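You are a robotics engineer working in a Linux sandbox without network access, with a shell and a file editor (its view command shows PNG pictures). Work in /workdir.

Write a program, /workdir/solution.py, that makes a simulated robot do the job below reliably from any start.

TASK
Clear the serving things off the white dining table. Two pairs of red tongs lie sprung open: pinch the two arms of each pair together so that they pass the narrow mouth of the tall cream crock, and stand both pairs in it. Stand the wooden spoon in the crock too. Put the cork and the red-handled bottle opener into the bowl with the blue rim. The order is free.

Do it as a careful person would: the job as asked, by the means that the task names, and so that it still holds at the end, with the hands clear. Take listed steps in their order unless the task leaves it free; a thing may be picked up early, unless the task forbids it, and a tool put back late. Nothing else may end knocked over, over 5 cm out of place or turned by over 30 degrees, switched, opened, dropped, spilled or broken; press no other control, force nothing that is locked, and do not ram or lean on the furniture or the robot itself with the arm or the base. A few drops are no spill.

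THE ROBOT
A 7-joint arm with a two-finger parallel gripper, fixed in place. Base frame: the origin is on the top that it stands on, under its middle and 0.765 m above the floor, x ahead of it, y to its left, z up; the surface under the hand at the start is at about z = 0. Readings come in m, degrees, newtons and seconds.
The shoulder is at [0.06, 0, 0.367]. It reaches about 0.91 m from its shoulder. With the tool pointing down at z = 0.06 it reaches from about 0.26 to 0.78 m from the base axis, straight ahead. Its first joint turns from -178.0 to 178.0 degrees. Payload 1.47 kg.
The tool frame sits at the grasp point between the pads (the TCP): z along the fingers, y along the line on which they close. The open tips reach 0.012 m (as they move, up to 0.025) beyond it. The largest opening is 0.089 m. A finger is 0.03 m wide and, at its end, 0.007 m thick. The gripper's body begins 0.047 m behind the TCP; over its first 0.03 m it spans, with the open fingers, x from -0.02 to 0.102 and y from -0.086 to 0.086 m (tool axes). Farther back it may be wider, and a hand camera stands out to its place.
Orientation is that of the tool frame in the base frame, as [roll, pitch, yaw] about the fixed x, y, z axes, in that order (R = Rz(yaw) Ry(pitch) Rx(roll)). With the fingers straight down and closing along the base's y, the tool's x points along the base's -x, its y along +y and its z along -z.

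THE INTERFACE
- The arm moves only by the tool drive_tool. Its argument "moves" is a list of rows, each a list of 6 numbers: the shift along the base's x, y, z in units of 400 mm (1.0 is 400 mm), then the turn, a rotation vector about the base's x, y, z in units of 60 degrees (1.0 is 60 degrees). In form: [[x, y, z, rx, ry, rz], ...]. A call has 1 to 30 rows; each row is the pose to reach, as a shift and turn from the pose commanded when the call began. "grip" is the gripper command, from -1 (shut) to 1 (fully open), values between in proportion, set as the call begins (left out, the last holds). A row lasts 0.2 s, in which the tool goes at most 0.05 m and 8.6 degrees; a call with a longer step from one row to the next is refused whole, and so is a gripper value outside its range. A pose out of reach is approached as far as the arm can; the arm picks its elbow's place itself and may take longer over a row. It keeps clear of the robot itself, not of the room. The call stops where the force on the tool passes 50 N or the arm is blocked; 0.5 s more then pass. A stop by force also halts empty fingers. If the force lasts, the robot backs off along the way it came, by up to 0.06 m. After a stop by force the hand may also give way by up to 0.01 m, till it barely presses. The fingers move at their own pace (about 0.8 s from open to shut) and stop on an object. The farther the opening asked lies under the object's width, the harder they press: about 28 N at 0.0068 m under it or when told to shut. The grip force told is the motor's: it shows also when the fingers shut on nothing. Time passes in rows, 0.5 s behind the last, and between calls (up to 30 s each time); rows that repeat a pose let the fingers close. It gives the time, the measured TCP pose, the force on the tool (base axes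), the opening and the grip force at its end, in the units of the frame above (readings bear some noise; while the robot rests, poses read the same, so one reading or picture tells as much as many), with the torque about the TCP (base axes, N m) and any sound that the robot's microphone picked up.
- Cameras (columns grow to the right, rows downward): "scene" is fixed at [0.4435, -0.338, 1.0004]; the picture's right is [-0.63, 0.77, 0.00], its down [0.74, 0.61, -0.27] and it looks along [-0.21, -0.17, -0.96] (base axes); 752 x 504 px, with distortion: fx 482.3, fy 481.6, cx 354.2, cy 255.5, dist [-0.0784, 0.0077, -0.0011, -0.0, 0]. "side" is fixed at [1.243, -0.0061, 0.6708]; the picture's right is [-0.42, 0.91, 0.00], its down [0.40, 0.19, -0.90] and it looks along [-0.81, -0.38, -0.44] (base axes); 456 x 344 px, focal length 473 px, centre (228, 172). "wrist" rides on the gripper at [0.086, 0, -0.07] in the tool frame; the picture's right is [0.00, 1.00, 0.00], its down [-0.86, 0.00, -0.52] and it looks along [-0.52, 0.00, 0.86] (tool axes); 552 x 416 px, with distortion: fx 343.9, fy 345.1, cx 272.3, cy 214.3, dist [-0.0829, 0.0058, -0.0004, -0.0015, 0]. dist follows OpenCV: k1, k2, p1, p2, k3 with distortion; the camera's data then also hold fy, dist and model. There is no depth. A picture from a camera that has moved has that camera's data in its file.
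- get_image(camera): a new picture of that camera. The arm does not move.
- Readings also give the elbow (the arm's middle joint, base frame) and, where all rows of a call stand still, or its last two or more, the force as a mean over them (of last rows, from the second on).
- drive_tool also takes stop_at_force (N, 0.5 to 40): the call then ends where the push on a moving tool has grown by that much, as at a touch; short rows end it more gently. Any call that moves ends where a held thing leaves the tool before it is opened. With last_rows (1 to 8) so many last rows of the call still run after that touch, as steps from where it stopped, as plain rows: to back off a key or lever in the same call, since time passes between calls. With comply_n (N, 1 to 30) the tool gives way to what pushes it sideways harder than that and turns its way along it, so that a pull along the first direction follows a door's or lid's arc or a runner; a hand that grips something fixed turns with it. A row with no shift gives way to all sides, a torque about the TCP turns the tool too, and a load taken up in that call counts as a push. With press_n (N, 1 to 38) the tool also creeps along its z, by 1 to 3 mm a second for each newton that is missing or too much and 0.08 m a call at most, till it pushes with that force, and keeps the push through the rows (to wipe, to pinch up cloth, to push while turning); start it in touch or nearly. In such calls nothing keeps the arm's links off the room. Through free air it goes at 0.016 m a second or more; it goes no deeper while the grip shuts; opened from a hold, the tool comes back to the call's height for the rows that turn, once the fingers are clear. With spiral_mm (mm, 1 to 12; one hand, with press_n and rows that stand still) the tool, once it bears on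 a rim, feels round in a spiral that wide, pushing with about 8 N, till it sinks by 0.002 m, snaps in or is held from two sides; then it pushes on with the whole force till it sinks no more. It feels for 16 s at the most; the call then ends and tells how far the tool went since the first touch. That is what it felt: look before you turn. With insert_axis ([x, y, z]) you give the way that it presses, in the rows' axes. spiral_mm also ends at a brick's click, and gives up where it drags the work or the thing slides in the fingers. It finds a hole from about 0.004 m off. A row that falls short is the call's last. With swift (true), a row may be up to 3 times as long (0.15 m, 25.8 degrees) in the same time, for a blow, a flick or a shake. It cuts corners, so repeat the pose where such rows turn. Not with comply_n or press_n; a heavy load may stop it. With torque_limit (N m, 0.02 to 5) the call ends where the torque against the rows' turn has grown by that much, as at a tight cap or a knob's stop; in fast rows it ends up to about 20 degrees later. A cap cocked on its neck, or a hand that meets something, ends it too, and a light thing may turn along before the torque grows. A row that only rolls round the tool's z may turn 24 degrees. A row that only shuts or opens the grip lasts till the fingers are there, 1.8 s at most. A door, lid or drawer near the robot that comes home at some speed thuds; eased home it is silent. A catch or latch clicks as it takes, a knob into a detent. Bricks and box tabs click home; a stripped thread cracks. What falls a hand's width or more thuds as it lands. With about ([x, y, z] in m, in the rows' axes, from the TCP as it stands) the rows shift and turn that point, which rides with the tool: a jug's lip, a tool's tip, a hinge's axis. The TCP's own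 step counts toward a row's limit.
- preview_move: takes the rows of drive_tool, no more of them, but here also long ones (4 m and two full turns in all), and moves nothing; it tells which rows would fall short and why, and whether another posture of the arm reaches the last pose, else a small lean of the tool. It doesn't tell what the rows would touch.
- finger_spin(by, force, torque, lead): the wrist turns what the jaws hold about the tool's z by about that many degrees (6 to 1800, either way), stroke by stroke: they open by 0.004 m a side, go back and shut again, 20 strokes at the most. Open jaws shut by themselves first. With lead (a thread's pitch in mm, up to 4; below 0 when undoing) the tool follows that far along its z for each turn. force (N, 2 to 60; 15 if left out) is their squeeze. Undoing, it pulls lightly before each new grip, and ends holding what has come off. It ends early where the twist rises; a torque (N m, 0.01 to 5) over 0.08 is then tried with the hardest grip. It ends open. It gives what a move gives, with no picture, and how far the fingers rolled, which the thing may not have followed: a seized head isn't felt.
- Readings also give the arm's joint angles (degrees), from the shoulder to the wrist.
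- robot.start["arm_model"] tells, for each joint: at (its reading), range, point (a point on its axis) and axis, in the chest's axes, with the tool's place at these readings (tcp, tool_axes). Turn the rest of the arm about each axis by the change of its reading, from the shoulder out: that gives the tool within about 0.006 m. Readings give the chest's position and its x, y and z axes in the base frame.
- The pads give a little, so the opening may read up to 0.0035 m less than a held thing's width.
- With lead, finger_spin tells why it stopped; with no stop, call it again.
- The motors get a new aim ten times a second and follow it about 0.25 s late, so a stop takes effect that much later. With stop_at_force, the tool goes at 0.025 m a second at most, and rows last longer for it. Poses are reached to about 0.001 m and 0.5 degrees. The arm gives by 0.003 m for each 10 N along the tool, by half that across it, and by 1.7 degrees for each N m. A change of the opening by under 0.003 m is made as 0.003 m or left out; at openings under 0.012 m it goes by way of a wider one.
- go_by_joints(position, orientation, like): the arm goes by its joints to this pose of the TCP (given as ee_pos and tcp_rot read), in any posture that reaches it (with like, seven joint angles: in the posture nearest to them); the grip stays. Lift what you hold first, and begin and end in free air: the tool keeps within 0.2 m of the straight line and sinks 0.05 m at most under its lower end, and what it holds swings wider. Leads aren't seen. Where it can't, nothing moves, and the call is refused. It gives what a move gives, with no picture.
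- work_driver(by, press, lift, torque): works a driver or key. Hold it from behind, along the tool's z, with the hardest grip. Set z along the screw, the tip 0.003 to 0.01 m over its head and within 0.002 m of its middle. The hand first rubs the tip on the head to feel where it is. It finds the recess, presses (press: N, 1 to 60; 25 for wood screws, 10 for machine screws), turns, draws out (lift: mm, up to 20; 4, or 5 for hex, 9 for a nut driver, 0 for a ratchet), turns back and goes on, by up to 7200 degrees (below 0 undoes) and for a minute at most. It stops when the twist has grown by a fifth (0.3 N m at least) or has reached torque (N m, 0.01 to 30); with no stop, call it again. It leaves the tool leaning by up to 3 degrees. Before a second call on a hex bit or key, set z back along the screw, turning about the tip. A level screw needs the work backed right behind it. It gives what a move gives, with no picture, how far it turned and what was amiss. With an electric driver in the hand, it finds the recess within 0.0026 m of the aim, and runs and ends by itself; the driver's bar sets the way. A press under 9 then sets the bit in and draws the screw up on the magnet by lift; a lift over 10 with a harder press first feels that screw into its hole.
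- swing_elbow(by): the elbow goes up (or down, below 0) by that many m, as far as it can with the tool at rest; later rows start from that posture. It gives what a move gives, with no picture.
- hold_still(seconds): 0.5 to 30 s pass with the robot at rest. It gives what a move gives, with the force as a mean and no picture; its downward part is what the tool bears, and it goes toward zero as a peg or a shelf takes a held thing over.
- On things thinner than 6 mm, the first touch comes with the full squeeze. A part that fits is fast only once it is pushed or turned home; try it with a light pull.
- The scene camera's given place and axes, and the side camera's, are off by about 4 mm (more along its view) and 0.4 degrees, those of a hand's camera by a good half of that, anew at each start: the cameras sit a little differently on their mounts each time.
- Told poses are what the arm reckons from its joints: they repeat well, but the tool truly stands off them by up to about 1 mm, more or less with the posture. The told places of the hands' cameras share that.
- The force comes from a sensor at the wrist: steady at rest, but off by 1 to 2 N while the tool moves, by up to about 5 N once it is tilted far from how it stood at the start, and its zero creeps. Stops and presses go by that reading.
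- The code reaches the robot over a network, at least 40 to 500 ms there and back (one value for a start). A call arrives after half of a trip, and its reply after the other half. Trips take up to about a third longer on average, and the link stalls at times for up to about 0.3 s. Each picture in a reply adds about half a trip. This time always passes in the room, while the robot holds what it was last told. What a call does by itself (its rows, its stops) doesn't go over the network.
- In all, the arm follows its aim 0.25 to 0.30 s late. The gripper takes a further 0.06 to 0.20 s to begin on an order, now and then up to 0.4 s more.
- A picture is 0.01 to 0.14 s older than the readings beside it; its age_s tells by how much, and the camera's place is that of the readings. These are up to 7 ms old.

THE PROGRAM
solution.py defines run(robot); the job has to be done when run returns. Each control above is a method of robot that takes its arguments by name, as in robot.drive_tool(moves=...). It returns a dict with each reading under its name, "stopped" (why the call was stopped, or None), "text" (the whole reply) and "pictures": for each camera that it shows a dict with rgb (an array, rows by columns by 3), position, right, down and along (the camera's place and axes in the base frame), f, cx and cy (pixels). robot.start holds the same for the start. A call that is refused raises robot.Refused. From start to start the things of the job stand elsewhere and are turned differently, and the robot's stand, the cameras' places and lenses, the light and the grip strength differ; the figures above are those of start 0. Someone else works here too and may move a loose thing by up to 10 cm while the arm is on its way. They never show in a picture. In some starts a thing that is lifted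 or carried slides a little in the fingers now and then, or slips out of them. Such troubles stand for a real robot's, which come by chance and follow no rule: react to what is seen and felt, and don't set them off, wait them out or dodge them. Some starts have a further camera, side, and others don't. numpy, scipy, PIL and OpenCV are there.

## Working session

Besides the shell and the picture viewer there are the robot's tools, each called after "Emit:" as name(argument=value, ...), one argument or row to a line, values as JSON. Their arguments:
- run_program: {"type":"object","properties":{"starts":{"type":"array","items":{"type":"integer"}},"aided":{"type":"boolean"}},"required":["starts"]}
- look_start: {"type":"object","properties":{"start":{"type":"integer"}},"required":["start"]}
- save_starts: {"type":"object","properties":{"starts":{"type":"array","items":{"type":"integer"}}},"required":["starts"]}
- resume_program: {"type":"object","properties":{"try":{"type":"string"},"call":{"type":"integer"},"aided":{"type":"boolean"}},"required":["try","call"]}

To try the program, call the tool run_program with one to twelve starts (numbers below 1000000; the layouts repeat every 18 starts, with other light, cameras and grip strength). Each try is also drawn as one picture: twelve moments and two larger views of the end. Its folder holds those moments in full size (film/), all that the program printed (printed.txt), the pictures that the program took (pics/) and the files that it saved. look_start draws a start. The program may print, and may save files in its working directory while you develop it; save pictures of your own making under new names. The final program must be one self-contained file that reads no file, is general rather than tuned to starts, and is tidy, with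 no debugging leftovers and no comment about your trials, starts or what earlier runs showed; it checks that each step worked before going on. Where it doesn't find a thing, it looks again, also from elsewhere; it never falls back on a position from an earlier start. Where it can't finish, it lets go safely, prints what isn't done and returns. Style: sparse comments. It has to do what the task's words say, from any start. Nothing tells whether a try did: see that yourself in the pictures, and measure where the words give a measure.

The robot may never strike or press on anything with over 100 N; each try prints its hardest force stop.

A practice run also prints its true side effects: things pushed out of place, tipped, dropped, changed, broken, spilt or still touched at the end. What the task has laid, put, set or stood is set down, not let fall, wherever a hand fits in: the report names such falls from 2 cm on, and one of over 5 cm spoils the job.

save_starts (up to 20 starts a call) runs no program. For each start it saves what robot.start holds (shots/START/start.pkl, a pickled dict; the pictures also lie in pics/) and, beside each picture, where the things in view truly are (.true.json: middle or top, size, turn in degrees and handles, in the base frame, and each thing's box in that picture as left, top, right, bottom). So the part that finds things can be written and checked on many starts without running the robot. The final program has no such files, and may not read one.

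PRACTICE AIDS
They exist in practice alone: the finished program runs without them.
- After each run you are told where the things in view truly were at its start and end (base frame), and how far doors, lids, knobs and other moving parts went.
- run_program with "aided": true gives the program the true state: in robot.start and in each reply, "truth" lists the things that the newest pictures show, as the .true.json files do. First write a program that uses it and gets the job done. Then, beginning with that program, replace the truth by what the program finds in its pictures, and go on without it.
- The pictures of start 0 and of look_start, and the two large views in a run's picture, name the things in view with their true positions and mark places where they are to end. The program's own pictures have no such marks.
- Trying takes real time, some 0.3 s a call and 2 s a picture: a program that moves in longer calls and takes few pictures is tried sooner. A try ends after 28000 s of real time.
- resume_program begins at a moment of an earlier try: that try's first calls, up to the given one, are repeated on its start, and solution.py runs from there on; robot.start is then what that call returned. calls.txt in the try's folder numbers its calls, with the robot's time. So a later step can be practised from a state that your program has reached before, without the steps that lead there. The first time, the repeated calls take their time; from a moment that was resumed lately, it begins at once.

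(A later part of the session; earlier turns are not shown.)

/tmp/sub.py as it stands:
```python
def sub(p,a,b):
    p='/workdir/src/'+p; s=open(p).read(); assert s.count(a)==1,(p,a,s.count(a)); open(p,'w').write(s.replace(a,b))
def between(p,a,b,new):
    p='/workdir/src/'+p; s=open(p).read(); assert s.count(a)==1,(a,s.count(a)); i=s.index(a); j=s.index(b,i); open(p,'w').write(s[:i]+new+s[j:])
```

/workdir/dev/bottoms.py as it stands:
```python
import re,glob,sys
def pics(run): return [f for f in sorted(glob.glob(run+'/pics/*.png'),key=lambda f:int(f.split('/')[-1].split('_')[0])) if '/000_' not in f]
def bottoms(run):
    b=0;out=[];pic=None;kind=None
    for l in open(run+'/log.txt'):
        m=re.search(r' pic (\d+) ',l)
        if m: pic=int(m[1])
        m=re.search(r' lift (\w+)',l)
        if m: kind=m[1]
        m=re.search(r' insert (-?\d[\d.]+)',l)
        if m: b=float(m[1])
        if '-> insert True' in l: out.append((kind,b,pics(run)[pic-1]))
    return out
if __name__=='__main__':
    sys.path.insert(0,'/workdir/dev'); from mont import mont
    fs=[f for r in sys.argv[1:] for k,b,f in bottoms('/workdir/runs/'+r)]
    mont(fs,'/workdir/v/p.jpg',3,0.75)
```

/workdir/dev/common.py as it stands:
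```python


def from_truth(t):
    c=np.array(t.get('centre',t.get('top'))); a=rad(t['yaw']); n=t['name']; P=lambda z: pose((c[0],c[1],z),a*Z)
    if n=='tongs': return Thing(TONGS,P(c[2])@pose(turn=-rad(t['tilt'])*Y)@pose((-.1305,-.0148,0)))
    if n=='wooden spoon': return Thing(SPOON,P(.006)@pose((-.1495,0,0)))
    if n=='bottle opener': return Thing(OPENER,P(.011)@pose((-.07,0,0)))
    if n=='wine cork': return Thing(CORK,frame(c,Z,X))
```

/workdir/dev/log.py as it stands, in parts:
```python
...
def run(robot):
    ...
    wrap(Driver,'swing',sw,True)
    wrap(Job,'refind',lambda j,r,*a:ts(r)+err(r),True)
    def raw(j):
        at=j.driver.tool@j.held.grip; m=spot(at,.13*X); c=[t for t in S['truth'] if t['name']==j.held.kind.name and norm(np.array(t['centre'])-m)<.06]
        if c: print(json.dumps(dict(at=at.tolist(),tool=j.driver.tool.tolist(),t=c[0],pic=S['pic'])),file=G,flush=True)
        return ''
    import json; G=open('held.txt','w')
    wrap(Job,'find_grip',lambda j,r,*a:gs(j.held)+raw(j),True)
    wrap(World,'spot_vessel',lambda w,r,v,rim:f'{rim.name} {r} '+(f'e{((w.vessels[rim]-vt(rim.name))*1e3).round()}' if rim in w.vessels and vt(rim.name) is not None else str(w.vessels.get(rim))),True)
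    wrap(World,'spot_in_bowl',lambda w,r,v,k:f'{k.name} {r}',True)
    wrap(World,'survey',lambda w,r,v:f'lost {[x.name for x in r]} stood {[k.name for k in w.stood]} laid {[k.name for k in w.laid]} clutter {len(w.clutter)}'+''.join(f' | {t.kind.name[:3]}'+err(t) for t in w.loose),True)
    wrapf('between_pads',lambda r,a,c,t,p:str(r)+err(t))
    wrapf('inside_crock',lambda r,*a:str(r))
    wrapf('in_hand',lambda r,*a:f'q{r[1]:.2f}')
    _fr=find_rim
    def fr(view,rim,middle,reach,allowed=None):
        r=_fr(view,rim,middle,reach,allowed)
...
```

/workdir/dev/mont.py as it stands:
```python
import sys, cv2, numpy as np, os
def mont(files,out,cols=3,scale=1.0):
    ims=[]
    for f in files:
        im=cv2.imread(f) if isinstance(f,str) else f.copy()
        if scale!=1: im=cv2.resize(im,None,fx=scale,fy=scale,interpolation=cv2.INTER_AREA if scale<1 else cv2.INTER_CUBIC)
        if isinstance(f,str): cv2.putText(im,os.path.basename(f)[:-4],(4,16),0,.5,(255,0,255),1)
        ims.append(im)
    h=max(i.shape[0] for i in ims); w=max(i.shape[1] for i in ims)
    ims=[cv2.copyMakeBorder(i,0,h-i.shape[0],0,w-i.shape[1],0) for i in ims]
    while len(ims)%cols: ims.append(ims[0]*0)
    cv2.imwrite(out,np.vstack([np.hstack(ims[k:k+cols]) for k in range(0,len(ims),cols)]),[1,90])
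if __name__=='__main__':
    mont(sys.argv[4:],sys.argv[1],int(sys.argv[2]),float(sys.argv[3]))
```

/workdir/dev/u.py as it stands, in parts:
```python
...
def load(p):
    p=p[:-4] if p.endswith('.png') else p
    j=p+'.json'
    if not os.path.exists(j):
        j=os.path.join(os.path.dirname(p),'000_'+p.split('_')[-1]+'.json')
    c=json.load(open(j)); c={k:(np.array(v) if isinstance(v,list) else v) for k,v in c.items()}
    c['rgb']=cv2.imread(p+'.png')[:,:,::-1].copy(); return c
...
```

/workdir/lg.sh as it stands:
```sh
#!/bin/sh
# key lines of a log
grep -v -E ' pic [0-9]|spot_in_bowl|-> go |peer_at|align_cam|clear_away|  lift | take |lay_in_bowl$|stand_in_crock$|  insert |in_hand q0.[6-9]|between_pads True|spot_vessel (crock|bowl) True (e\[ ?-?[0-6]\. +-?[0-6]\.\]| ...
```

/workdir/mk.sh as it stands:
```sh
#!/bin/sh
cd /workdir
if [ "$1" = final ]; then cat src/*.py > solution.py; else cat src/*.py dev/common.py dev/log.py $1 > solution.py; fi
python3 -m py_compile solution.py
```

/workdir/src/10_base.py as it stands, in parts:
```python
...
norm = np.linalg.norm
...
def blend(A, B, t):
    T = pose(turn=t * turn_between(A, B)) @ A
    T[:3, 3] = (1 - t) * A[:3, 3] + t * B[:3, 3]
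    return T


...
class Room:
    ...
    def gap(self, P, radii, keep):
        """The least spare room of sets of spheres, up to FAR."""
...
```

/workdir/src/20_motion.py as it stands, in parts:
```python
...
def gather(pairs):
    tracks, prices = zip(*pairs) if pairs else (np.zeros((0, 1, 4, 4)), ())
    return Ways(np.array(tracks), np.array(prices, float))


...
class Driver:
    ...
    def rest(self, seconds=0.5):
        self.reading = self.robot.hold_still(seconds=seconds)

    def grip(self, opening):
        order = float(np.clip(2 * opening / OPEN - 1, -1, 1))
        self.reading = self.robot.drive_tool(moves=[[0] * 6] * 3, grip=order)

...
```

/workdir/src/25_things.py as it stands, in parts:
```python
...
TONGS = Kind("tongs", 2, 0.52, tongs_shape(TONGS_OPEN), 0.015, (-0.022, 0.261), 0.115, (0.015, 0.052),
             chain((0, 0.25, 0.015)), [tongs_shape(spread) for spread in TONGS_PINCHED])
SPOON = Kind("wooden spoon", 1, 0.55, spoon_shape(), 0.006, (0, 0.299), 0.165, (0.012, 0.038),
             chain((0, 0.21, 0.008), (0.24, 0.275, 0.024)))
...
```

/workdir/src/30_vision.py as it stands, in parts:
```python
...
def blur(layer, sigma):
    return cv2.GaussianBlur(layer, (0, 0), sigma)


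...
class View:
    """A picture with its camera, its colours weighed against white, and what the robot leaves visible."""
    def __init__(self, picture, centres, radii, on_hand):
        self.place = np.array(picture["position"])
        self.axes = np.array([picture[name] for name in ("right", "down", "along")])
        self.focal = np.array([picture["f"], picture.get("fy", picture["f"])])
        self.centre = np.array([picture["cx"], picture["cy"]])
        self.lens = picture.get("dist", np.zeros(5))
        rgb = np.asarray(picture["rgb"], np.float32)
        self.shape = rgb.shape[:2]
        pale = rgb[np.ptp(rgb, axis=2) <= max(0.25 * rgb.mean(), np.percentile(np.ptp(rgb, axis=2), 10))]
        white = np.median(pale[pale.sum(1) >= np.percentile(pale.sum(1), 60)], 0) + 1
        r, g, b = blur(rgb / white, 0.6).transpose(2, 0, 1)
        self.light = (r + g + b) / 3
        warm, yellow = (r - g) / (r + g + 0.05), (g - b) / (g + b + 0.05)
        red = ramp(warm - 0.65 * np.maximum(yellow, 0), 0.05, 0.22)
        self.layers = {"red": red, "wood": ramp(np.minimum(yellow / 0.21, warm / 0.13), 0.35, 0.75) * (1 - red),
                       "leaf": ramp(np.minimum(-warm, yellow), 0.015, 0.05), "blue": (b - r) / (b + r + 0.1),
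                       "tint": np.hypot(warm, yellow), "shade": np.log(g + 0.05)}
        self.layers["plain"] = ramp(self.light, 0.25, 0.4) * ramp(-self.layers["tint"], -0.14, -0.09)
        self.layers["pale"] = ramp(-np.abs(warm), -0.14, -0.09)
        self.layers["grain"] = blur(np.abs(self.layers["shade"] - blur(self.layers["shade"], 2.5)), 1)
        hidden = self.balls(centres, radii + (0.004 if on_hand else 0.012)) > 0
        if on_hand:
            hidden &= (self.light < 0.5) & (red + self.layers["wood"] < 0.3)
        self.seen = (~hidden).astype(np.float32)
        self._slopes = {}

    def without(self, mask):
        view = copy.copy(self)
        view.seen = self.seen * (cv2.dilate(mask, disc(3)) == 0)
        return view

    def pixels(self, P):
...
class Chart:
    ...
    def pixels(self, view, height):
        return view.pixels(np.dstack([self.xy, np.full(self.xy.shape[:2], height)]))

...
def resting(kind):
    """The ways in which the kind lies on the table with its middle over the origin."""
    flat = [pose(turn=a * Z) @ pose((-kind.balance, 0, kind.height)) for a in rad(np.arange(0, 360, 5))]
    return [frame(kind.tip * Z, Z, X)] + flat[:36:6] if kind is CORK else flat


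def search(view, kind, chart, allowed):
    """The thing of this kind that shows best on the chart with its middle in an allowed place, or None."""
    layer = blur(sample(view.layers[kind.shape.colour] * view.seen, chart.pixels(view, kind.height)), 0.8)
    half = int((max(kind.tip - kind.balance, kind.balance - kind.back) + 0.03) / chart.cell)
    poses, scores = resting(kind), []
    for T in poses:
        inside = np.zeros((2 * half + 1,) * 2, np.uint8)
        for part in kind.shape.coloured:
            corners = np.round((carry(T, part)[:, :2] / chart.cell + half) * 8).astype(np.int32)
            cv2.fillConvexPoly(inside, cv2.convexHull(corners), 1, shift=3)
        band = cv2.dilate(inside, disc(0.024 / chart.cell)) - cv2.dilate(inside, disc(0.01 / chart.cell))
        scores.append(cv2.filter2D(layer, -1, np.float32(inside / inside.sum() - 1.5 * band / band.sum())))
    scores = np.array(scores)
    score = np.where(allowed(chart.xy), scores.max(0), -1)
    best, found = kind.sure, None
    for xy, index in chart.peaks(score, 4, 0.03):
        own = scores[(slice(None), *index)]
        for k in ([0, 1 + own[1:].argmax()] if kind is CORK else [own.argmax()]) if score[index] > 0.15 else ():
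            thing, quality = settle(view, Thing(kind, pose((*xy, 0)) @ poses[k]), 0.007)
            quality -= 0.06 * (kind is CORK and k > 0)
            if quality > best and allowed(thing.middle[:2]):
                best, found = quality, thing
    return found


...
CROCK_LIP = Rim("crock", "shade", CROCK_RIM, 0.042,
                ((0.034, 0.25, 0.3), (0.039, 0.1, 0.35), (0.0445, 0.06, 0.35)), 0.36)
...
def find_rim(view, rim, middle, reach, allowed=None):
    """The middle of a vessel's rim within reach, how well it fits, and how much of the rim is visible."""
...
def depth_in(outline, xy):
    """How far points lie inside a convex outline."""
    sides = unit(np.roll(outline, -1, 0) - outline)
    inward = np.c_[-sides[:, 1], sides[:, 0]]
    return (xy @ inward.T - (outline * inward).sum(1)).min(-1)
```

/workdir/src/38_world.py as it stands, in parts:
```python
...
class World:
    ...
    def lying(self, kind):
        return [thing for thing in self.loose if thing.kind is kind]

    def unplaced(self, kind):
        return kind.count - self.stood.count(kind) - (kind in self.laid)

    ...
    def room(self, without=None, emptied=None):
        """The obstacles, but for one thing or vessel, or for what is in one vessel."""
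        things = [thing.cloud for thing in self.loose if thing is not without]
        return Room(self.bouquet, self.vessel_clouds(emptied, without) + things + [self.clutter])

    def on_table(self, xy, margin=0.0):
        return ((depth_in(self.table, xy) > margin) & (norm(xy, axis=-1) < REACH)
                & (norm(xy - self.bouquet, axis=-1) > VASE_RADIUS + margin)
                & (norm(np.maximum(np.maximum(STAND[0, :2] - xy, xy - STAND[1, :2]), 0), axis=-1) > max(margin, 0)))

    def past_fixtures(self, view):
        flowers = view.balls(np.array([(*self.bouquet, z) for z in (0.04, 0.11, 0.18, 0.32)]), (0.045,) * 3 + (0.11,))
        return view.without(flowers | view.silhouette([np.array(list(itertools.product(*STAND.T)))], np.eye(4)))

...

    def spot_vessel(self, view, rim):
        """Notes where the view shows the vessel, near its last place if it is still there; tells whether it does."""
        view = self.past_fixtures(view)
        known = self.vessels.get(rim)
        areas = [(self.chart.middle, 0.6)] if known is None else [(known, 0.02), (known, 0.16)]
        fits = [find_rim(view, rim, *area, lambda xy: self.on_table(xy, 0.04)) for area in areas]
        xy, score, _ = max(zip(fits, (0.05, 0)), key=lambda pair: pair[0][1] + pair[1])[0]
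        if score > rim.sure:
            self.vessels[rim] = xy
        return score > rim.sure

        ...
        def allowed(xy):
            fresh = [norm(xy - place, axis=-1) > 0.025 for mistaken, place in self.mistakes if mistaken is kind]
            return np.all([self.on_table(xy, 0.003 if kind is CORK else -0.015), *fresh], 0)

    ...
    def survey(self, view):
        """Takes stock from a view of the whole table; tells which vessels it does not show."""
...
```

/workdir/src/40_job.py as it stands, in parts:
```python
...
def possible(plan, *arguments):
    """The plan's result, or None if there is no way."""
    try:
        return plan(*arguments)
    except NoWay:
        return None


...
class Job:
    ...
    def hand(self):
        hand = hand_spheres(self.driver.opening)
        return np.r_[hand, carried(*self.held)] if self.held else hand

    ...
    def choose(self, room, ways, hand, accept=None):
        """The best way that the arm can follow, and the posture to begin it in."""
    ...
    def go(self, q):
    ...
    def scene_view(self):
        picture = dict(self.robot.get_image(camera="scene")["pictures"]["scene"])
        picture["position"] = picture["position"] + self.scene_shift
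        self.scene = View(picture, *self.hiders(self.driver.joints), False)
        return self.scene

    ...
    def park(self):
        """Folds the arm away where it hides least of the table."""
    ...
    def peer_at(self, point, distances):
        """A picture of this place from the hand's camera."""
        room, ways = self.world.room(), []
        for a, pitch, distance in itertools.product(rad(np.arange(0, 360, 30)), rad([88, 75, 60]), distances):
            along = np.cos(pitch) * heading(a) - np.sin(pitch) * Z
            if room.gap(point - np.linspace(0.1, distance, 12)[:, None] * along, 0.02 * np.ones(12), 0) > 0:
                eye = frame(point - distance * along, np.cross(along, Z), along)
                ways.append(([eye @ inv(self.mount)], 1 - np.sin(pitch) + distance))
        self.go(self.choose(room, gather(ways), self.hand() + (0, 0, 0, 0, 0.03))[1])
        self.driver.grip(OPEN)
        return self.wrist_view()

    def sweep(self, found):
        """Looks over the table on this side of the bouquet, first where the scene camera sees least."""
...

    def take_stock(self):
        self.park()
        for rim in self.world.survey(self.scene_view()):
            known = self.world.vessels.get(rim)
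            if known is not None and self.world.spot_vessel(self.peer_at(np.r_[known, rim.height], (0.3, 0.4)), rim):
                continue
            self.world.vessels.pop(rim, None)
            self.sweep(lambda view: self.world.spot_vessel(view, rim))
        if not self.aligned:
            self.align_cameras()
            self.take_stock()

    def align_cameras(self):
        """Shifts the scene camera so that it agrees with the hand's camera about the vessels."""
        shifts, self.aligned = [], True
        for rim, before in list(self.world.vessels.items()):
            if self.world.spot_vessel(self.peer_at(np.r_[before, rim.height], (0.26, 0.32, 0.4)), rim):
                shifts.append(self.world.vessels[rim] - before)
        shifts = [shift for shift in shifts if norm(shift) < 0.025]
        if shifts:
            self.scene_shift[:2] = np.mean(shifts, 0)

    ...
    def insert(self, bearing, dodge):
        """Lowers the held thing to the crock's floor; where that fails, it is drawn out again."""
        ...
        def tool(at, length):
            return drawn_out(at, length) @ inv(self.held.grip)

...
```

View /workdir/v/p.jpg

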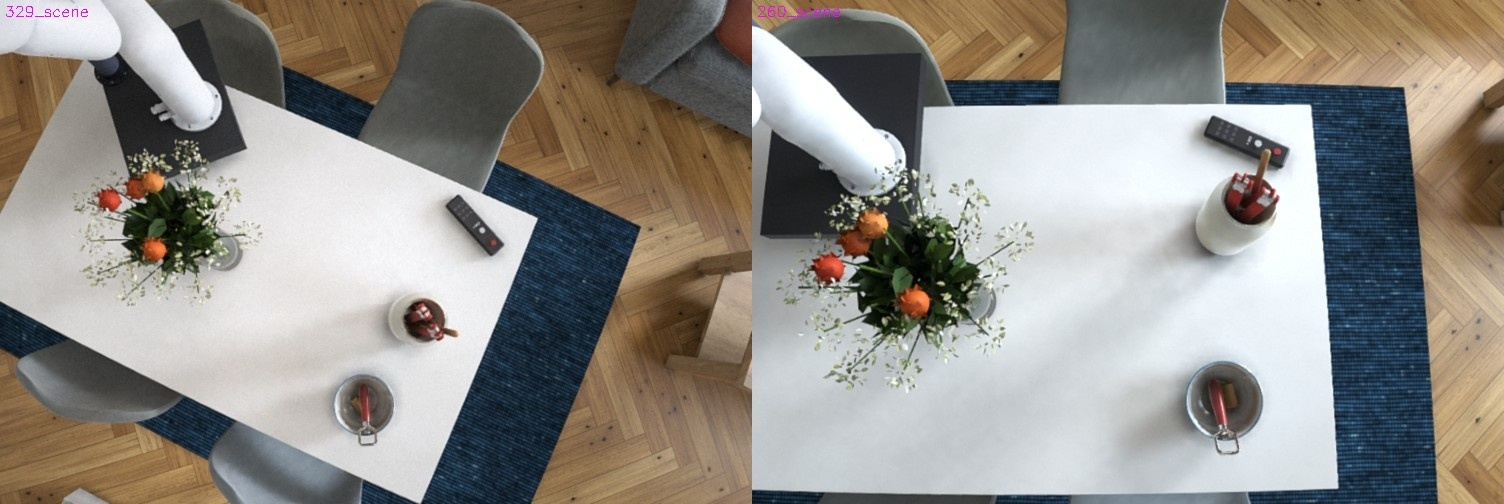

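```bash
cd /workdir && cat > /tmp/e.py <<'E'
exec(open('/tmp/sub.py').read())
sub('30_vision.py','''    return (xy @ inward.T - (outline * inward).sum(1)).min(-1)''','''    return functools.reduce(np.minimum, (xy @ normal - corner @ normal for corner, normal in zip(outline, inward)))''')
sub('30_vision.py','''    poses, scores = resting(kind), []
    for T in poses:
''','''    poses = resting(kind)
    scores = np.empty((len(poses), *layer.shape), np.int8)
    for k, T in enumerate(poses):
''')
sub('30_vision.py','''        scores.append(cv2.filter2D(layer, -1, np.float32(inside / inside.sum() - 1.5 * band / band.sum())))
    scores = np.array(scores)
    score = np.where(allowed(chart.xy), scores.max(0), -1)
''','''        scores[k] = 80 * cv2.filter2D(layer, -1, np.float32(inside / inside.sum() - 1.5 * band / band.sum()))
    score = np.where(allowed(chart.xy), scores.max(0) / 80, -1)
''')
sub('30_vision.py',"blur(rgb / white, 0.6)","blur(np.float32(rgb / white), 0.6)")
sub('38_world.py','''    def spot_vessel(self, view, rim):
        """Notes where the view shows the vessel, near its last place if it is still there; tells whether it does."""
        view = self.past_fixtures(view)
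        known = self.vessels.get(rim)
        areas = [(self.chart.middle, 0.6)] if known is None else [(known, 0.02), (known, 0.16)]
''','''    def spot_vessel(self, view, rim, anywhere=False):
        """Notes where the view shows the vessel, near its last place if it is still there; tells whether it does."""
        view = self.past_fixtures(view)
        known = self.vessels.get(rim)
        areas = [(self.chart.middle, 0.6)] if anywhere or known is None else [(known, 0.02), (known, 0.16)]
''')
between('40_job.py','''    def take_stock(self):''','''        if not self.aligned:''','''    def peer_at_vessel(self, rim, distances):
        """Looks at the vessel's last place; tells whether it shows there or nearby."""
        known = self.world.vessels.get(rim)
        view = known is not None and possible(self.peer_at, np.r_[known, rim.height], distances)
        return bool(view) and self.world.spot_vessel(view, rim)

    def take_stock(self):
        world = self.world
        self.park()
        for rim in world.survey(self.scene_view()):
            # Things that stand in the crock hide its rim, so the full crock is not sought any further.
            if rim is CROCK_LIP and not any(world.unplaced(kind) or world.lying(kind) for kind in (SPOON, TONGS)):
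                continue
            if not self.peer_at_vessel(rim, (0.3, 0.4)):
                self.sweep(lambda view: world.spot_vessel(view, rim, True))
''')
sub('40_job.py','''            if self.world.spot_vessel(self.peer_at(np.r_[before, rim.height], (0.26, 0.32, 0.4)), rim):
''','''            if self.peer_at_vessel(rim, (0.26, 0.32, 0.4)):
''')
sub('40_job.py','''            if room.gap(point - np.linspace(0.1, distance, 12)[:, None] * along, 0.02 * np.ones(12), 0) > 0:''',
'''            if room.gap(point - np.linspace(0.1, distance, 12)[:, None] * along, 0.02 * np.ones(12), 0) > 0:''')
sub('40_job.py','''        room, ways = self.world.room(), []
        for a, pitch, distance in''','''        room, ways = self.world.room(emptied=CROCK_LIP), []
        for a, pitch, distance in''')
sub('40_job.py',"self.go(self.choose(room, gather(ways), self.hand() + (0, 0, 0, 0, 0.03))[1])","self.go(self.choose(self.world.room(), gather(ways), self.hand() + (0, 0, 0, 0, 0.03))[1])")
E
python3 /tmp/e.py; sed -i 's/lambda w,r,v,rim:f/lambda w,r,v,rim,*_:f/' dev/log.py; python3 /tmp/m.py; ls dev
```

```text
rss after import 87
view now 18 peak 33 cpu 0.1 rss 122
world now 22 peak 54 cpu 0.2 rss 151
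crock now 23 peak 67 cpu 0.2 rss 162
tongs now 38 peak 73 cpu 1.1 rss 171
clutter now 38 peak 72 cpu 0.0 rss 175
job now 89 peak 127 cpu 4.3 rss 230
poses now 84 peak 87 cpu 0.4 rss 231
poses now 92 peak 109 cpu 2.8 rss 239
bottle opener now 92 peak 129 cpu 11.4 rss 263
cork now 92 peak 135 cpu 4.3 rss 265
wooden spoon now 92 peak 117 cpu 0.5 rss 265
tongs now 92 peak 114 cpu 0.4 rss 265
bench.py
bottoms.py
carve.py
common.py
h.py
k0.py
kin.py
log.py
mont.py
ov2.py
overview.py
p.py
phys.py
phys2.py
phys3.py
phys4.py
t1.py
t2.py
t3.py
t4.py
t5.py
t6.py
u.py
vox.pkl
```

```bash
cd /workdir && cat > /tmp/g.py <<'E'
exec(open('/workdir/dev/h.py').read())
from bottoms import pics
for run in sorted(glob.glob('/workdir/runs/02[56]_*')):
    P=[p for p in pics(run) if 'scene' in p]
    if len(P)<5: continue
    mk=lambda f:View(load(f),np.zeros((0,3)),np.zeros(0),False)
    v=mk(P[2]); w=World(v); w.spot_vessel(v,CROCK_LIP); row=[]
    for f in P[-4:]:
        v=mk(f); a=find_rim(v,CROCK_LIP,w.crock,.16,lambda xy:w.on_table(xy,.04)); b=find_rim(v.without(np.uint8(v.layers['red']>.5)),CROCK_LIP,w.crock,.16,lambda xy:w.on_table(xy,.04))
        row.append(f'{a[1]:.2f}/{b[1]:.2f} v{b[2]:.1f} d{norm(a[0]-b[0])*1e3:.0f},{norm(b[0]-w.crock)*1e3:.0f}')
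    print(run[-12:],' | '.join(row))
E
python3 /tmp/g.py
```

```text
025_start200 0.55/0.55 v1.0 d0,3 | 0.52/0.52 v1.0 d0,3 | 0.42/0.43 v0.7 d3,4 | 0.44/0.33 v0.6 d13,11
025_start201 0.31/0.24 v1.0 d119,123 | 0.31/0.23 v0.7 d74,77 | 0.31/0.24 v1.0 d119,123 | 0.31/0.24 v1.0 d119,123
025_start204 0.58/0.58 v1.0 d0,7 | 0.47/0.46 v0.8 d3,8 | 0.46/0.47 v0.8 d1,8 | 0.36/0.31 v0.7 d191,193
025_start216 0.71/0.71 v1.0 d0,0 | 0.65/0.65 v1.0 d0,1 | 0.54/0.46 v0.7 d1,1 | 0.42/0.20 v0.7 d199,201
025_start217 0.74/0.74 v1.0 d0,1 | 0.67/0.67 v1.0 d0,1 | 0.60/0.64 v0.7 d0,1 | 0.44/0.41 v0.6 d11,13
025_start221 0.63/0.63 v1.0 d0,1 | 0.63/0.63 v1.0 d0,1 | 0.53/0.53 v0.7 d4,4 | 0.42/0.24 v1.0 d136,135
025_start223 0.76/0.76 v1.0 d0,0 | 0.73/0.72 v1.0 d0,0 | 0.57/0.69 v0.7 d1,1 | 0.47/0.56 v0.6 d0,1
025_start224 0.63/0.63 v1.0 d0,0 | 0.61/0.61 v1.0 d0,0 | 0.51/0.43 v0.7 d1,2 | 0.39/0.21 v1.0 d153,156
025_start226 0.85/0.85 v1.0 d0,0 | 0.80/0.80 v1.0 d0,2 | 0.70/0.66 v0.8 d0,1 | 0.61/0.36 v0.6 d23,22
025_start228 0.62/0.62 v1.0 d0,0 | 0.61/0.61 v1.0 d0,0 | 0.55/0.53 v0.7 d1,2 | 0.38/0.25 v1.0 d210,209
025_start233 0.84/0.84 v1.0 d0,0 | 0.76/0.76 v1.0 d0,0 | 0.66/0.70 v0.7 d0,0 | 0.55/0.39 v0.6 d27,28
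026_start201 0.63/0.63 v1.0 d0,1 | 0.59/0.59 v1.0 d0,1 | 0.49/0.41 v0.7 d7,5 | 0.41/0.24 v1.0 d121,123
026_start204 0.34/0.27 v0.9 d181,179 | 0.34/0.28 v0.9 d182,179 | 0.34/0.28 v0.8 d182,179 | 0.34/0.28 v0.8 d182,179
026_start213 0.64/0.64 v1.0 d0,1 | 0.48/0.51 v0.9 d1,2 | 0.48/0.50 v0.8 d1,2 | 0.38/0.38 v0.7 d1,3
026_start217 0.74/0.74 v1.0 d0,1 | 0.67/0.67 v1.0 d0,1 | 0.59/0.59 v0.8 d0,1 | 0.47/0.39 v0.6 d14,13
026_start221 0.65/0.65 v1.0 d0,0 | 0.64/0.64 v1.0 d0,0 | 0.51/0.49 v0.6 d4,3 | 0.37/0.23 v1.0 d132,135
026_start226 0.80/0.80 v1.0 d0,1 | 0.70/0.69 v0.7 d1,1 | 0.75/0.71 v0.8 d1,1 | 0.62/0.46 v0.6 d7,6
```

```bash
cd /workdir && cat > dev/drop.py <<'E'


def prepare():
    """Practice only: lets go in transit, once for each kind, to exercise the recovery."""
    import os
    rng=np.random.default_rng(int.from_bytes(os.urandom(4),'little')); D=dict(armed=False,done=set())
    go,through,swing=Job.go,Driver.through,Driver.swing
    def drop(d):
        D['armed']=False; print('DROP',D['kind'].name,d.tool[:3,3].round(2)); d.grip(0.07); d.rest(1); d.grip(0); return 'dropped'
    def ngo(j,q):
        D['armed']=bool(j.held) and j.held.kind not in D['done']
        if D['armed']: D['kind']=j.held.kind; D['done'].add(j.held.kind)
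        try: return go(j,q)
        finally: D['armed']=False
    def nthrough(d,poses,speed=.12,guard=None):
        if not D['armed']: return through(d,poses,speed,guard)
        through(d,[blend(d.tool,poses[-1],rng.uniform(.02,.9))],speed,guard); return drop(d)
    def nswing(d,a,b,splits=2):
        if not D['armed'] or rng.random()<.45: return swing(d,a,b,splits)
        D['armed']=False; swing(d,a,a+rng.uniform(.1,.9)*(b-a),splits); return drop(d)
    Job.go,Driver.through,Driver.swing=ngo,nthrough,nswing
E
./mk.sh dev/drop.py && echo ok
```

```text
ok
```

Emit:
run_program(
  starts=[109,111,113,115,116,118,120,121,123,125],
  aided=true,
)

```text
start 109: the program ran to its end; ended at 705 s after 319 calls; force stops 0; side effects: none; picture: runs/027_start109/film.png
truly, at the start (base frame, m): wine cork middle [0.394, -0.429, 0.022], turned 47.0 degrees; breakfast bowl middle [0.184, -0.778, 0.033], turned 135.0 degrees; bottle opener middle [0.028, -0.566, 0.012], turned 135.0 degrees; wooden spoon middle [0.184, -0.58, 0.008], turned -135.0 degrees; tongs middle [0.41, -0.346, 0.013], turned -135.0 degrees; tongs middle [0.283, -0.304, 0.015], turned -135.0 degrees; tied bouquet middle [-0.007, -0.332, 0.214], turned 135.0 degrees; glass vase middle [-0.007, -0.332, 0.118], turned 135.0 degrees
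truly, at the end (base frame, m): wine cork middle [0.162, -0.775, 0.029], turned 8.0 degrees; breakfast bowl middle [0.183, -0.777, 0.033], turned 135.0 degrees; bottle opener middle [0.185, -0.803, 0.045], turned -90.0 degrees; wooden spoon middle [0.479, -0.635, 0.154], turned 162.0 degrees; tongs middle [0.444, -0.628, 0.14], turned 107.0 degrees; tongs middle [0.441, -0.608, 0.14], turned 18.0 degrees
truly, parts that move: remote power button slides from 0 (shut) to 2 (open) mm: -0 at the start, -0 to -0 on the way, -0 at the end; remote channel button slides from 0 (shut) to 2 (open) mm: -0 at the start, -0 to -0 on the way, -0 at the end
bottle opener: it slipped out of the fingers
DROP bottle opener [ 0.09 -0.64  0.12]
bottle opener: it slipped out of the fingers
DROP tongs [ 0.31 -0.46  0.38]
tongs: it slipped out of the fingers
tongs: it was not found
All done.

start 111: the program ran to its end; ended at 717 s after 331 calls; force stops 0; side effects: cork was dropped, not set down; wine cork was let fall 15 cm into its place; picture: runs/027_start111/film.png
truly, at the start (base frame, m): wine cork middle [0.64, 0.013, 0.022], turned -147.0 degrees; breakfast bowl middle [0.68, -0.42, 0.033], turned 180.0 degrees; bottle opener middle [0.42, -0.38, 0.012], turned 180.0 degrees; wooden spoon middle [0.54, -0.28, 0.008], turned -90.0 degrees; tongs middle [0.535, 0.045, 0.013], turned -90.0 degrees; tongs middle [0.415, -0.015, 0.015], turned -90.0 degrees; tied bouquet middle [0.23, -0.24, 0.214], turned 180.0 degrees
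truly, at the end (base frame, m): wine cork middle [0.655, -0.424, 0.032], turned 175.0 degrees; breakfast bowl middle [0.68, -0.42, 0.033], turned 180.0 degrees; bottle opener middle [0.689, -0.45, 0.047], turned -77.0 degrees; wooden spoon middle [0.73, -0.098, 0.153], turned -149.0 degrees; tongs middle [0.69, -0.111, 0.14], turned 58.0 degrees; tongs middle [0.553, -0.123, 0.135], turned -111.0 degrees; tied bouquet middle [0.23, -0.24, 0.214], turned 180.0 degrees
truly, parts that move: remote channel button slides from 0 (shut) to 2 (open) mm: -0 at the start, -0 to -0 on the way, -0 at the end; remote power button slides from 0 (shut) to 2 (open) mm: -0 at the start, -0 to -0 on the way, -0 at the end
DROP bottle opener [ 0.5  -0.38  0.11]
bottle opener: it slipped out of the fingers
DROP cork [ 0.65 -0.39  0.21]
cork: it slipped out of the fingers
DROP wooden spoon [ 0.59 -0.21  0.17]
wooden spoon: it slipped out of the fingers
wooden spoon: it slipped out of the fingers
tongs: it could not be lowered into the crock
tongs: it was not found
tongs: it was not found
tongs: it was not found
tongs: it was not found
Not done: tongs

start 113: the program ran to its end; ended at 465 s after 192 calls; force stops 0; side effects: cork was dropped, not set down; wine cork was let fall 12 cm into its place; picture: runs/027_start113/film.png
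truly, at the start (base frame, m): wine cork middle [0.32, -0.464, 0.022], turned -2.0 degrees; breakfast bowl middle [0.148, -0.742, 0.033], turned 135.0 degrees; bottle opener middle [-0.007, -0.53, 0.012], turned 135.0 degrees; wooden spoon middle [0.148, -0.544, 0.008], turned -135.0 degrees; tongs middle [0.375, -0.311, 0.013], turned -135.0 degrees; tongs middle [0.247, -0.268, 0.015], turned -135.0 degrees; tied bouquet middle [-0.042, -0.297, 0.214], turned 135.0 degrees; glass vase middle [-0.042, -0.297, 0.118], turned 135.0 degrees
truly, at the end (base frame, m): wine cork middle [0.131, -0.732, 0.029], turned -36.0 degrees; breakfast bowl middle [0.148, -0.742, 0.033], turned 135.0 degrees; bottle opener middle [0.137, -0.769, 0.047], turned -120.0 degrees; wooden spoon middle [0.418, -0.557, 0.154], turned -148.0 degrees; tongs middle [0.377, -0.542, 0.14], turned 85.0 degrees; tongs middle [0.383, -0.525, 0.141], turned -47.0 degrees
truly, parts that move: remote channel button slides from 0 (shut) to 2 (open) mm: -0 at the start, -0 to -0 on the way, -0 at the end; remote power button slides from 0 (shut) to 2 (open) mm: -0 at the start, -0 to -0 on the way, -0 at the end
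DROP bottle opener [ 0.02 -0.59  0.1 ]
bottle opener: it slipped out of the fingers
DROP cork [ 0.11 -0.71  0.18]
cork: it slipped out of the fingers
DROP wooden spoon [ 0.31 -0.49  0.33]
wooden spoon: it slipped out of the fingers
DROP tongs [ 0.33 -0.21  0.14]
tongs: it slipped out of the fingers
All done.

start 115: the program ran to its end; ended at 1014 s after 450 calls; force stops 0; side effects: bottle opener was dropped, not set down; bottle opener was let fall 11 cm into its place; picture: runs/027_start115/film.png
truly, at the start (base frame, m): wine cork middle [0.434, -0.444, 0.022], turned 13.0 degrees; breakfast bowl middle [0.184, -0.778, 0.033], turned 135.0 degrees; bottle opener middle [0.028, -0.566, 0.012], turned 135.0 degrees; wooden spoon middle [0.184, -0.58, 0.008], turned -135.0 degrees; tongs middle [0.41, -0.346, 0.013], turned -135.0 degrees; tongs middle [0.283, -0.304, 0.015], turned -135.0 degrees; tied bouquet middle [-0.007, -0.332, 0.214], turned 135.0 degrees; glass vase middle [-0.007, -0.332, 0.118], turned 135.0 degrees
truly, at the end (base frame, m): wine cork middle [0.187, -0.77, 0.019], turned -13.0 degrees; breakfast bowl middle [0.184, -0.778, 0.033], turned 135.0 degrees; bottle opener middle [0.106, -0.731, 0.007], turned -168.0 degrees; wooden spoon middle [0.505, -0.58, 0.154], turned -99.0 degrees; tongs middle [0.46, -0.587, 0.141], turned 95.0 degrees; tongs middle [0.546, -0.5, 0.026], turned -37.0 degrees; tied bouquet middle [-0.007, -0.332, 0.214], turned 135.0 degrees
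truly, parts that move: remote channel button slides from 0 (shut) to 2 (open) mm: -0 at the start, -0 to -0 on the way, -0 at the end; remote power button slides from 0 (shut) to 2 (open) mm: -0 at the start, -0 to -0 on the way, -0 at the end
DROP bottle opener [ 0.12 -0.68  0.13]
bottle opener: it slipped out of the fingers
bottle opener: it is not where it was seen
bottle opener: it is not where it was seen
bottle opener: it is not where it was seen
DROP cork [ 0.38 -0.49  0.13]
cork: it slipped out of the fingers
DROP wooden spoon [ 0.38 -0.58  0.25]
wooden spoon: it slipped out of the fingers
DROP tongs [ 0.33 -0.44  0.38]
tongs: it slipped out of the fingers
tongs: it is not where it was seen
tongs: it is not where it was seen
tongs: it is not where it was seen
bottle opener: it is not where it was seen
bottle opener: it is not where it was seen
bottle opener: it is not where it was seen
bottle opener: it is not where it was seen
tongs: it is not where it was seen
tongs: it is not where it was seen
tongs: it is not where it was seen
tongs: it is not where it was seen
bottle opener: it is not where it was seen
tongs: it is not where it was seen
Not done: bottle opener, tongs

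start 116: the program ran to its end; ended at 904 s after 471 calls; force stops 0; side effects: none; picture: runs/027_start116/film.png
truly, at the start (base frame, m): wine cork middle [0.494, -0.482, 0.022], turned 85.0 degrees; breakfast bowl middle [0.219, -0.813, 0.033], turned 135.0 degrees; bottle opener middle [0.064, -0.601, 0.012], turned 135.0 degrees; wooden spoon middle [0.219, -0.615, 0.008], turned -135.0 degrees; crock top [0.414, -0.59, 0.005], turned -129.0 degrees; tongs middle [0.446, -0.381, 0.013], turned -135.0 degrees; tongs middle [0.285, -0.399, 0.015], turned -153.0 degrees; tied bouquet middle [0.028, -0.368, 0.214], turned 135.0 degrees; glass vase middle [0.028, -0.368, 0.118], turned 135.0 degrees
truly, at the end (base frame, m): wine cork middle [0.223, -0.784, 0.039], turned 10.0 degrees; breakfast bowl middle [0.219, -0.814, 0.033], turned 134.0 degrees; bottle opener middle [0.249, -0.805, 0.051], turned -144.0 degrees; wooden spoon middle [0.441, -0.604, 0.153], turned 162.0 degrees; tongs middle [0.319, -0.525, 0.008], turned 91.0 degrees; tongs middle [0.403, -0.604, 0.141], turned 93.0 degrees; tied bouquet middle [0.028, -0.368, 0.214], turned 135.0 degrees
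truly, parts that move: remote channel button slides from 0 (shut) to 2 (open) mm: -0 at the start, -0 to -0 on the way, -0 at the end; remote power button slides from 0 (shut) to 2 (open) mm: -0 at the start, -0 to -0 on the way, -0 at the end
DROP bottle opener [ 0.16 -0.71  0.14]
bottle opener: it slipped out of the fingers
bottle opener: the arm was stopped (stopped in row 4: the force on the tool changed by as much as was asked; the commanded pose now lies on the row's line, as far along as the tool got)
DROP cork [ 0.41 -0.7   0.31]
cork: it slipped out of the fingers
cork: the arm cannot get there
DROP wooden spoon [ 0.29 -0.57  0.22]
wooden spoon: it slipped out of the fingers
wooden spoon: the arm cannot get there
DROP tongs [ 0.34 -0.44  0.36]
tongs: it slipped out of the fingers
tongs: it was not found
tongs: it was not found
tongs: it was not found
tongs: it was not found
Not done: tongs

start 118: the program ran to its end; ended at 684 s after 297 calls; force stops 0; side effects: none; picture: runs/027_start118/film.png
truly, at the start (base frame, m): wine cork middle [0.421, -0.413, 0.022], turned -103.0 degrees; breakfast bowl middle [0.148, -0.742, 0.033], turned 135.0 degrees; bottle opener middle [-0.007, -0.53, 0.012], turned 135.0 degrees; wooden spoon middle [0.148, -0.544, 0.008], turned -135.0 degrees; crock top [0.404, -0.598, 0.005], turned -46.0 degrees; tongs middle [0.375, -0.311, 0.013], turned -135.0 degrees; tongs middle [0.247, -0.268, 0.015], turned -135.0 degrees; tied bouquet middle [-0.042, -0.297, 0.214], turned 135.0 degrees; glass vase middle [-0.042, -0.297, 0.118], turned 135.0 degrees
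truly, at the end (base frame, m): wine cork middle [0.512, -0.446, 0.011], turned 20.0 degrees; breakfast bowl middle [0.148, -0.742, 0.033], turned 135.0 degrees; bottle opener middle [0.134, -0.761, 0.05], turned -136.0 degrees; wooden spoon middle [0.431, -0.607, 0.154], turned -125.0 degrees; tongs middle [0.39, -0.604, 0.14], turned 106.0 degrees; tongs middle [0.388, -0.584, 0.141], turned -46.0 degrees; tied bouquet middle [-0.042, -0.297, 0.214], turned 135.0 degrees
truly, parts that move: remote power button slides from 0 (shut) to 2 (open) mm: -0 at the start, -0 to -0 on the way, -0 at the end; remote channel button slides from 0 (shut) to 2 (open) mm: -0 at the start, -0 to -0 on the way, -0 at the end
DROP bottle opener [ 0.07 -0.67  0.12]
bottle opener: it slipped out of the fingers
DROP cork [ 0.43 -0.52  0.27]
cork: it slipped out of the fingers
cork: the fingers did not close on it
cork: the fingers did not close on it
cork: the fingers did not close on it
DROP wooden spoon [ 0.3  -0.51  0.2 ]
wooden spoon: it slipped out of the fingers
DROP tongs [ 0.31 -0.2   0.12]
tongs: it slipped out of the fingers
cork: the arm was stopped (stopped in row 7: the force on the tool changed by as much as was asked; the commanded pose now lies on the row's line, as far along as the tool got)
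cork: the arm was stopped (stopped in row 7: the force on the tool changed by as much as was asked; the commanded pose now lies on the row's line, as far along as the tool got)
cork: the arm was stopped (stopped in row 8: the force on the tool changed by as much as was asked; the commanded pose now lies on the row's line, as far along as the tool got)
cork: the arm was stopped (stopped in row 8: the force on the tool changed by as much as was asked; the commanded pose now lies on the row's line, as far along as the tool got)
cork: the arm was stopped (stopped in row 7: the force on the tool changed by as much as was asked; the commanded pose now lies on the row's line, as far along as the tool got)
Not done: cork

start 120: the program ran to its end; ended at 534 s after 263 calls; force stops 0; side effects: none; picture: runs/027_start120/film.png
truly, at the start (base frame, m): wine cork middle [0.409, -0.564, 0.022], turned -79.0 degrees; breakfast bowl middle [0.184, -0.778, 0.033], turned 135.0 degrees; bottle opener middle [0.028, -0.566, 0.012], turned 135.0 degrees; wooden spoon middle [0.184, -0.58, 0.008], turned -135.0 degrees; crock top [0.354, -0.636, 0.005], turned 135.0 degrees; tongs middle [0.41, -0.346, 0.013], turned -135.0 degrees; tongs middle [0.283, -0.304, 0.015], turned -135.0 degrees; tied bouquet middle [-0.007, -0.332, 0.214], turned 135.0 degrees; glass vase middle [-0.007, -0.332, 0.118], turned 135.0 degrees; utensil crock middle [0.354, -0.636, 0.101], turned 135.0 degrees
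truly, at the end (base frame, m): wine cork middle [0.218, -0.781, 0.04], turned -146.0 degrees; breakfast bowl middle [0.231, -0.809, 0.033], turned 142.0 degrees; bottle opener middle [0.233, -0.833, 0.05], turned -81.0 degrees; wooden spoon middle [0.435, -0.58, 0.008], turned 160.0 degrees; tongs middle [0.337, -0.653, 0.141], turned 104.0 degrees; tongs middle [0.34, -0.623, 0.143], turned -109.0 degrees; tied bouquet middle [-0.007, -0.332, 0.214], turned 135.0 degrees; glass vase middle [-0.007, -0.332, 0.118], turned 135.0 degrees
truly, parts that move: remote channel button slides from 0 (shut) to 2 (open) mm: -0 at the start, -0 to -0 on the way, -0 at the end; remote power button slides from 0 (shut) to 2 (open) mm: -0 at the start, -0 to -0 on the way, -0 at the end
DROP bottle opener [ 0.13 -0.69  0.13]
bottle opener: it slipped out of the fingers
DROP cork [ 0.46 -0.54  0.13]
cork: it slipped out of the fingers
DROP wooden spoon [ 0.37 -0.53  0.29]
wooden spoon: it slipped out of the fingers
wooden spoon: it is not where it was seen
wooden spoon: it is not where it was seen
wooden spoon: it is not where it was seen
wooden spoon: the hand cannot get at it
wooden spoon: the hand cannot get at it
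wooden spoon: the hand cannot get at it
Not done: wooden spoon

start 121: the program ran to its end; ended at 599 s after 251 calls; force stops 0; side effects: none; picture: runs/027_start121/film.png
truly, at the start (base frame, m): wine cork middle [0.399, -0.542, 0.022], turned 76.0 degrees; breakfast bowl middle [0.184, -0.778, 0.033], turned 135.0 degrees; bottle opener middle [0.028, -0.566, 0.012], turned 135.0 degrees; wooden spoon middle [0.184, -0.58, 0.008], turned -135.0 degrees; crock top [0.437, -0.648, 0.005], turned -53.0 degrees; tongs middle [0.41, -0.346, 0.013], turned -135.0 degrees; tongs middle [0.283, -0.304, 0.015], turned -135.0 degrees; tied bouquet middle [-0.007, -0.332, 0.214], turned 135.0 degrees; glass vase middle [-0.007, -0.332, 0.118], turned 135.0 degrees
truly, at the end (base frame, m): wine cork middle [0.195, -0.812, 0.031], turned 46.0 degrees; breakfast bowl middle [0.185, -0.78, 0.033], turned 137.0 degrees; bottle opener middle [0.162, -0.794, 0.046], turned -137.0 degrees; wooden spoon middle [0.459, -0.66, 0.153], turned 176.0 degrees; tongs middle [0.422, -0.657, 0.141], turned 99.0 degrees; tongs middle [0.418, -0.635, 0.14], turned 13.0 degrees
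truly, parts that move: remote power button slides from 0 (shut) to 2 (open) mm: -0 at the start, -0 to -0 on the way, -0 at the end; remote channel button slides from 0 (shut) to 2 (open) mm: -0 at the start, -0 to -0 on the way, -0 at the end
DROP bottle opener [ 0.16 -0.72  0.13]
bottle opener: it slipped out of the fingers
DROP cork [ 0.33 -0.55  0.1 ]
cork: it slipped out of the fingers
DROP wooden spoon [ 0.37 -0.54  0.22]
wooden spoon: it slipped out of the fingers
DROP tongs [ 0.37 -0.25  0.14]
tongs: it slipped out of the fingers
All done.

start 123: the program ran to its end; ended at 411 s after 210 calls; force stops 0; side effects: bottle opener was dropped, not set down; bottle opener was let fall 8 cm into its place; picture: runs/027_start123/film.png
truly, at the start (base frame, m): wine cork middle [0.489, -0.571, 0.022], turned -121.0 degrees; breakfast bowl middle [0.148, -0.742, 0.033], turned 135.0 degrees; bottle opener middle [-0.007, -0.53, 0.012], turned 135.0 degrees; wooden spoon middle [0.148, -0.544, 0.008], turned -135.0 degrees; crock top [0.339, -0.535, 0.005], turned 109.0 degrees; tongs middle [0.375, -0.311, 0.013], turned -135.0 degrees; tongs middle [0.198, -0.309, 0.015], turned 47.0 degrees; tied bouquet middle [-0.042, -0.297, 0.214], turned 135.0 degrees; utensil crock middle [0.339, -0.535, 0.101], turned 109.0 degrees; glass vase middle [-0.042, -0.297, 0.118], turned 135.0 degrees
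truly, at the end (base frame, m): wine cork middle [0.158, -0.728, 0.029], turned 24.0 degrees; breakfast bowl middle [0.15, -0.741, 0.033], turned 135.0 degrees; bottle opener middle [0.13, -0.721, 0.051], turned 113.0 degrees; wooden spoon middle [0.357, -0.555, 0.154], turned 158.0 degrees; crock top [0.34, -0.534, 0.005], turned 108.0 degrees; tongs middle [0.353, -0.54, 0.141], turned 120.0 degrees; tongs middle [0.33, -0.514, 0.143], turned -117.0 degrees
truly, parts that move: remote channel button slides from 0 (shut) to 2 (open) mm: -0 at the start, -0 to -0 on the way, -0 at the end; remote power button slides from 0 (shut) to 2 (open) mm: -0 at the start, -0 to -0 on the way, -0 at the end
DROP bottle opener [ 0.16 -0.71  0.16]
bottle opener: it slipped out of the fingers
DROP wooden spoon [ 0.16 -0.52  0.18]
wooden spoon: it slipped out of the fingers
DROP tongs [ 0.44 -0.25  0.15]
tongs: it slipped out of the fingers
All done.

start 125: the program ran to its end; ended at 1192 s after 549 calls; force stops 0; side effects: cork was dropped, not set down; wine cork was let fall 16 cm into its place; picture: runs/027_start125/film.png
truly, at the start (base frame, m): wine cork middle [0.405, -0.538, 0.022], turned 145.0 degrees; breakfast bowl middle [0.184, -0.778, 0.033], turned 135.0 degrees; bottle opener middle [0.028, -0.566, 0.012], turned 135.0 degrees; wooden spoon middle [0.184, -0.58, 0.008], turned -135.0 degrees; tongs middle [0.41, -0.346, 0.013], turned -135.0 degrees; tongs middle [0.283, -0.304, 0.015], turned -135.0 degrees; tied bouquet middle [-0.007, -0.332, 0.214], turned 135.0 degrees; glass vase middle [-0.007, -0.332, 0.118], turned 135.0 degrees
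truly, at the end (base frame, m): wine cork middle [0.203, -0.709, 0.012], turned 76.0 degrees; breakfast bowl middle [0.182, -0.781, 0.033], turned 136.0 degrees; bottle opener middle [0.178, -0.807, 0.045], turned -106.0 degrees; wooden spoon middle [0.412, -0.42, 0.008], turned -102.0 degrees; tongs middle [0.52, -0.671, 0.14], turned 108.0 degrees; tongs middle [0.517, -0.653, 0.141], turned 96.0 degrees; tied bouquet middle [-0.007, -0.332, 0.214], turned 135.0 degrees
truly, parts that move: remote power button slides from 0 (shut) to 2 (open) mm: -0 at the start, -0 to -0 on the way, -0 at the end; remote channel button slides from 0 (shut) to 2 (open) mm: -0 at the start, -0 to -0 on the way, -0 at the end
DROP bottle opener [ 0.06 -0.6   0.1 ]
bottle opener: it slipped out of the fingers
DROP cork [ 0.24 -0.71  0.2 ]
cork: it slipped out of the fingers
cork: the arm was stopped (stopped in row 3: the force on the tool changed by as much as was asked; the commanded pose now lies on the row's line, as far along as the tool got)
cork: the hand cannot get at it
DROP wooden spoon [ 0.32 -0.58  0.28]
wooden spoon: it slipped out of the fingers
wooden spoon: it is not where it was seen
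wooden spoon: it is not where it was seen
wooden spoon: it is not where it was seen
DROP tongs [ 0.36 -0.52  0.41]
tongs: it slipped out of the fingers
cork: the hand cannot get at it
cork: the hand cannot get at it
wooden spoon: it is not where it was seen
wooden spoon: it is not where it was seen
wooden spoon: it could not be lowered into the crock
wooden spoon: it could not be lowered into the crock
cork: the hand cannot get at it
wooden spoon: it slipped out of the fingers
Not done: cork, wooden spoon
```

```bash
cd /workdir; grep -h END runs/027_*/log.txt | sed 's/  */ /g' | tr '\n' ';'; echo; ./lg.sh 027_start111 | sed -n '/slipped/,$p' | grep -v REFUSED | tail -32 | head -26; python3 - <<'E'
import cv2,numpy as np,sys
sys.path.insert(0,'/workdir/dev')
exec(open('/workdir/dev/h.py').read())
from bottoms import pics
ims=[]
for s,xy in ((115,(.106,-.731)),(115,(.546,-.5)),(116,(.319,-.525)),(118,(.512,-.446)),(120,(.435,-.58)),(125,(.203,-.709))):
    f=[p for p in pics(f'/workdir/runs/027_start{s}') if 'scene' in p][-1]; p=load(f); v=View(p,np.zeros((0,3)),np.zeros(0),False)
    c=v.pixels(np.array([[*xy,0.01]]))[0].astype(int); im=cv2.copyMakeBorder(p['rgb'][...,::-1].copy(),100,100,100,100,0)[c[1]+10:c[1]+190,c[0]+10:c[0]+190]
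    im=cv2.resize(im,None,fx=2.4,fy=2.4,interpolation=cv2.INTER_CUBIC); cv2.putText(im,str(s),(5,20),0,.7,(255,0,255),2); ims.append(im)
cv2.imwrite('/workdir/v/p.jpg',np.vstack([np.hstack(ims[:3]),np.hstack(ims[3:])]))
E
```

```text
 704.8 c319 END cpu 125.295300077 rssMB 335; 716.7 c331 END cpu 130.05175059 rssMB 257; 463.9 c192 END cpu 85.367227871 rssMB 387;1013.0 c450 END cpu 203.67193276 rssMB 418; 903.5 c471 END cpu 168.825670691 rssMB 398; 684.1 c297 END cpu 144.673007634 rssMB 388; 533.5 c263 END cpu 111.715943481 rssMB 392; 597.9 c251 END cpu 92.42859457 rssMB 409; 411.2 c210 END cpu 77.988407915 rssMB 387;1191.5 c549 END cpu 180.206181794 rssMB 431;
 187.1 c78 !! lay_in_bowl Trouble it slipped out of the fingers
 221.6 c96 !! go Trouble it slipped out of the fingers
 221.6 c96 !! stand_in_crock Trouble it slipped out of the fingers
 247.5 c109 !! lift Trouble it slipped out of the fingers
 311.6 c138 inside_crock True
 311.6 c138 -> insert True clr 0.0015 
 378.8 c166 find_rim crock [0.0063 0.0056] 0.24 vis0.34
 378.8 c166 inside_crock True
 378.8 c166 -> insert True clr 0.0105 
 431.8 c189 -> insert False clr 0.2304 
 450.3 c197 -> insert False clr 0.2298 
 468.6 c205 -> insert False clr 0.2293 
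 486.2 c213 -> insert False clr 0.2298 
 486.2 c213 !! stand_in_crock Trouble it could not be lowered into the crock
 491.1 c214 lay_on_table
 491.1 c214 !! lay_on_table NoWay the arm cannot get there
 491.1 c214 lay_on_table
 491.1 c214 !! lay_on_table NoWay the arm cannot get there
 491.1 c214 lay_on_table
 491.1 c214 !! lay_on_table NoWay the arm cannot get there
 513.4 c220 look_for tongs
 513.4 c220 sweep .
 564.8 c249 !! look_for NoWay it was not found
 572.2 c253 look_for tongs
 572.2 c253 sweep .
 613.4 c276 !! look_for NoWay it was not found
```

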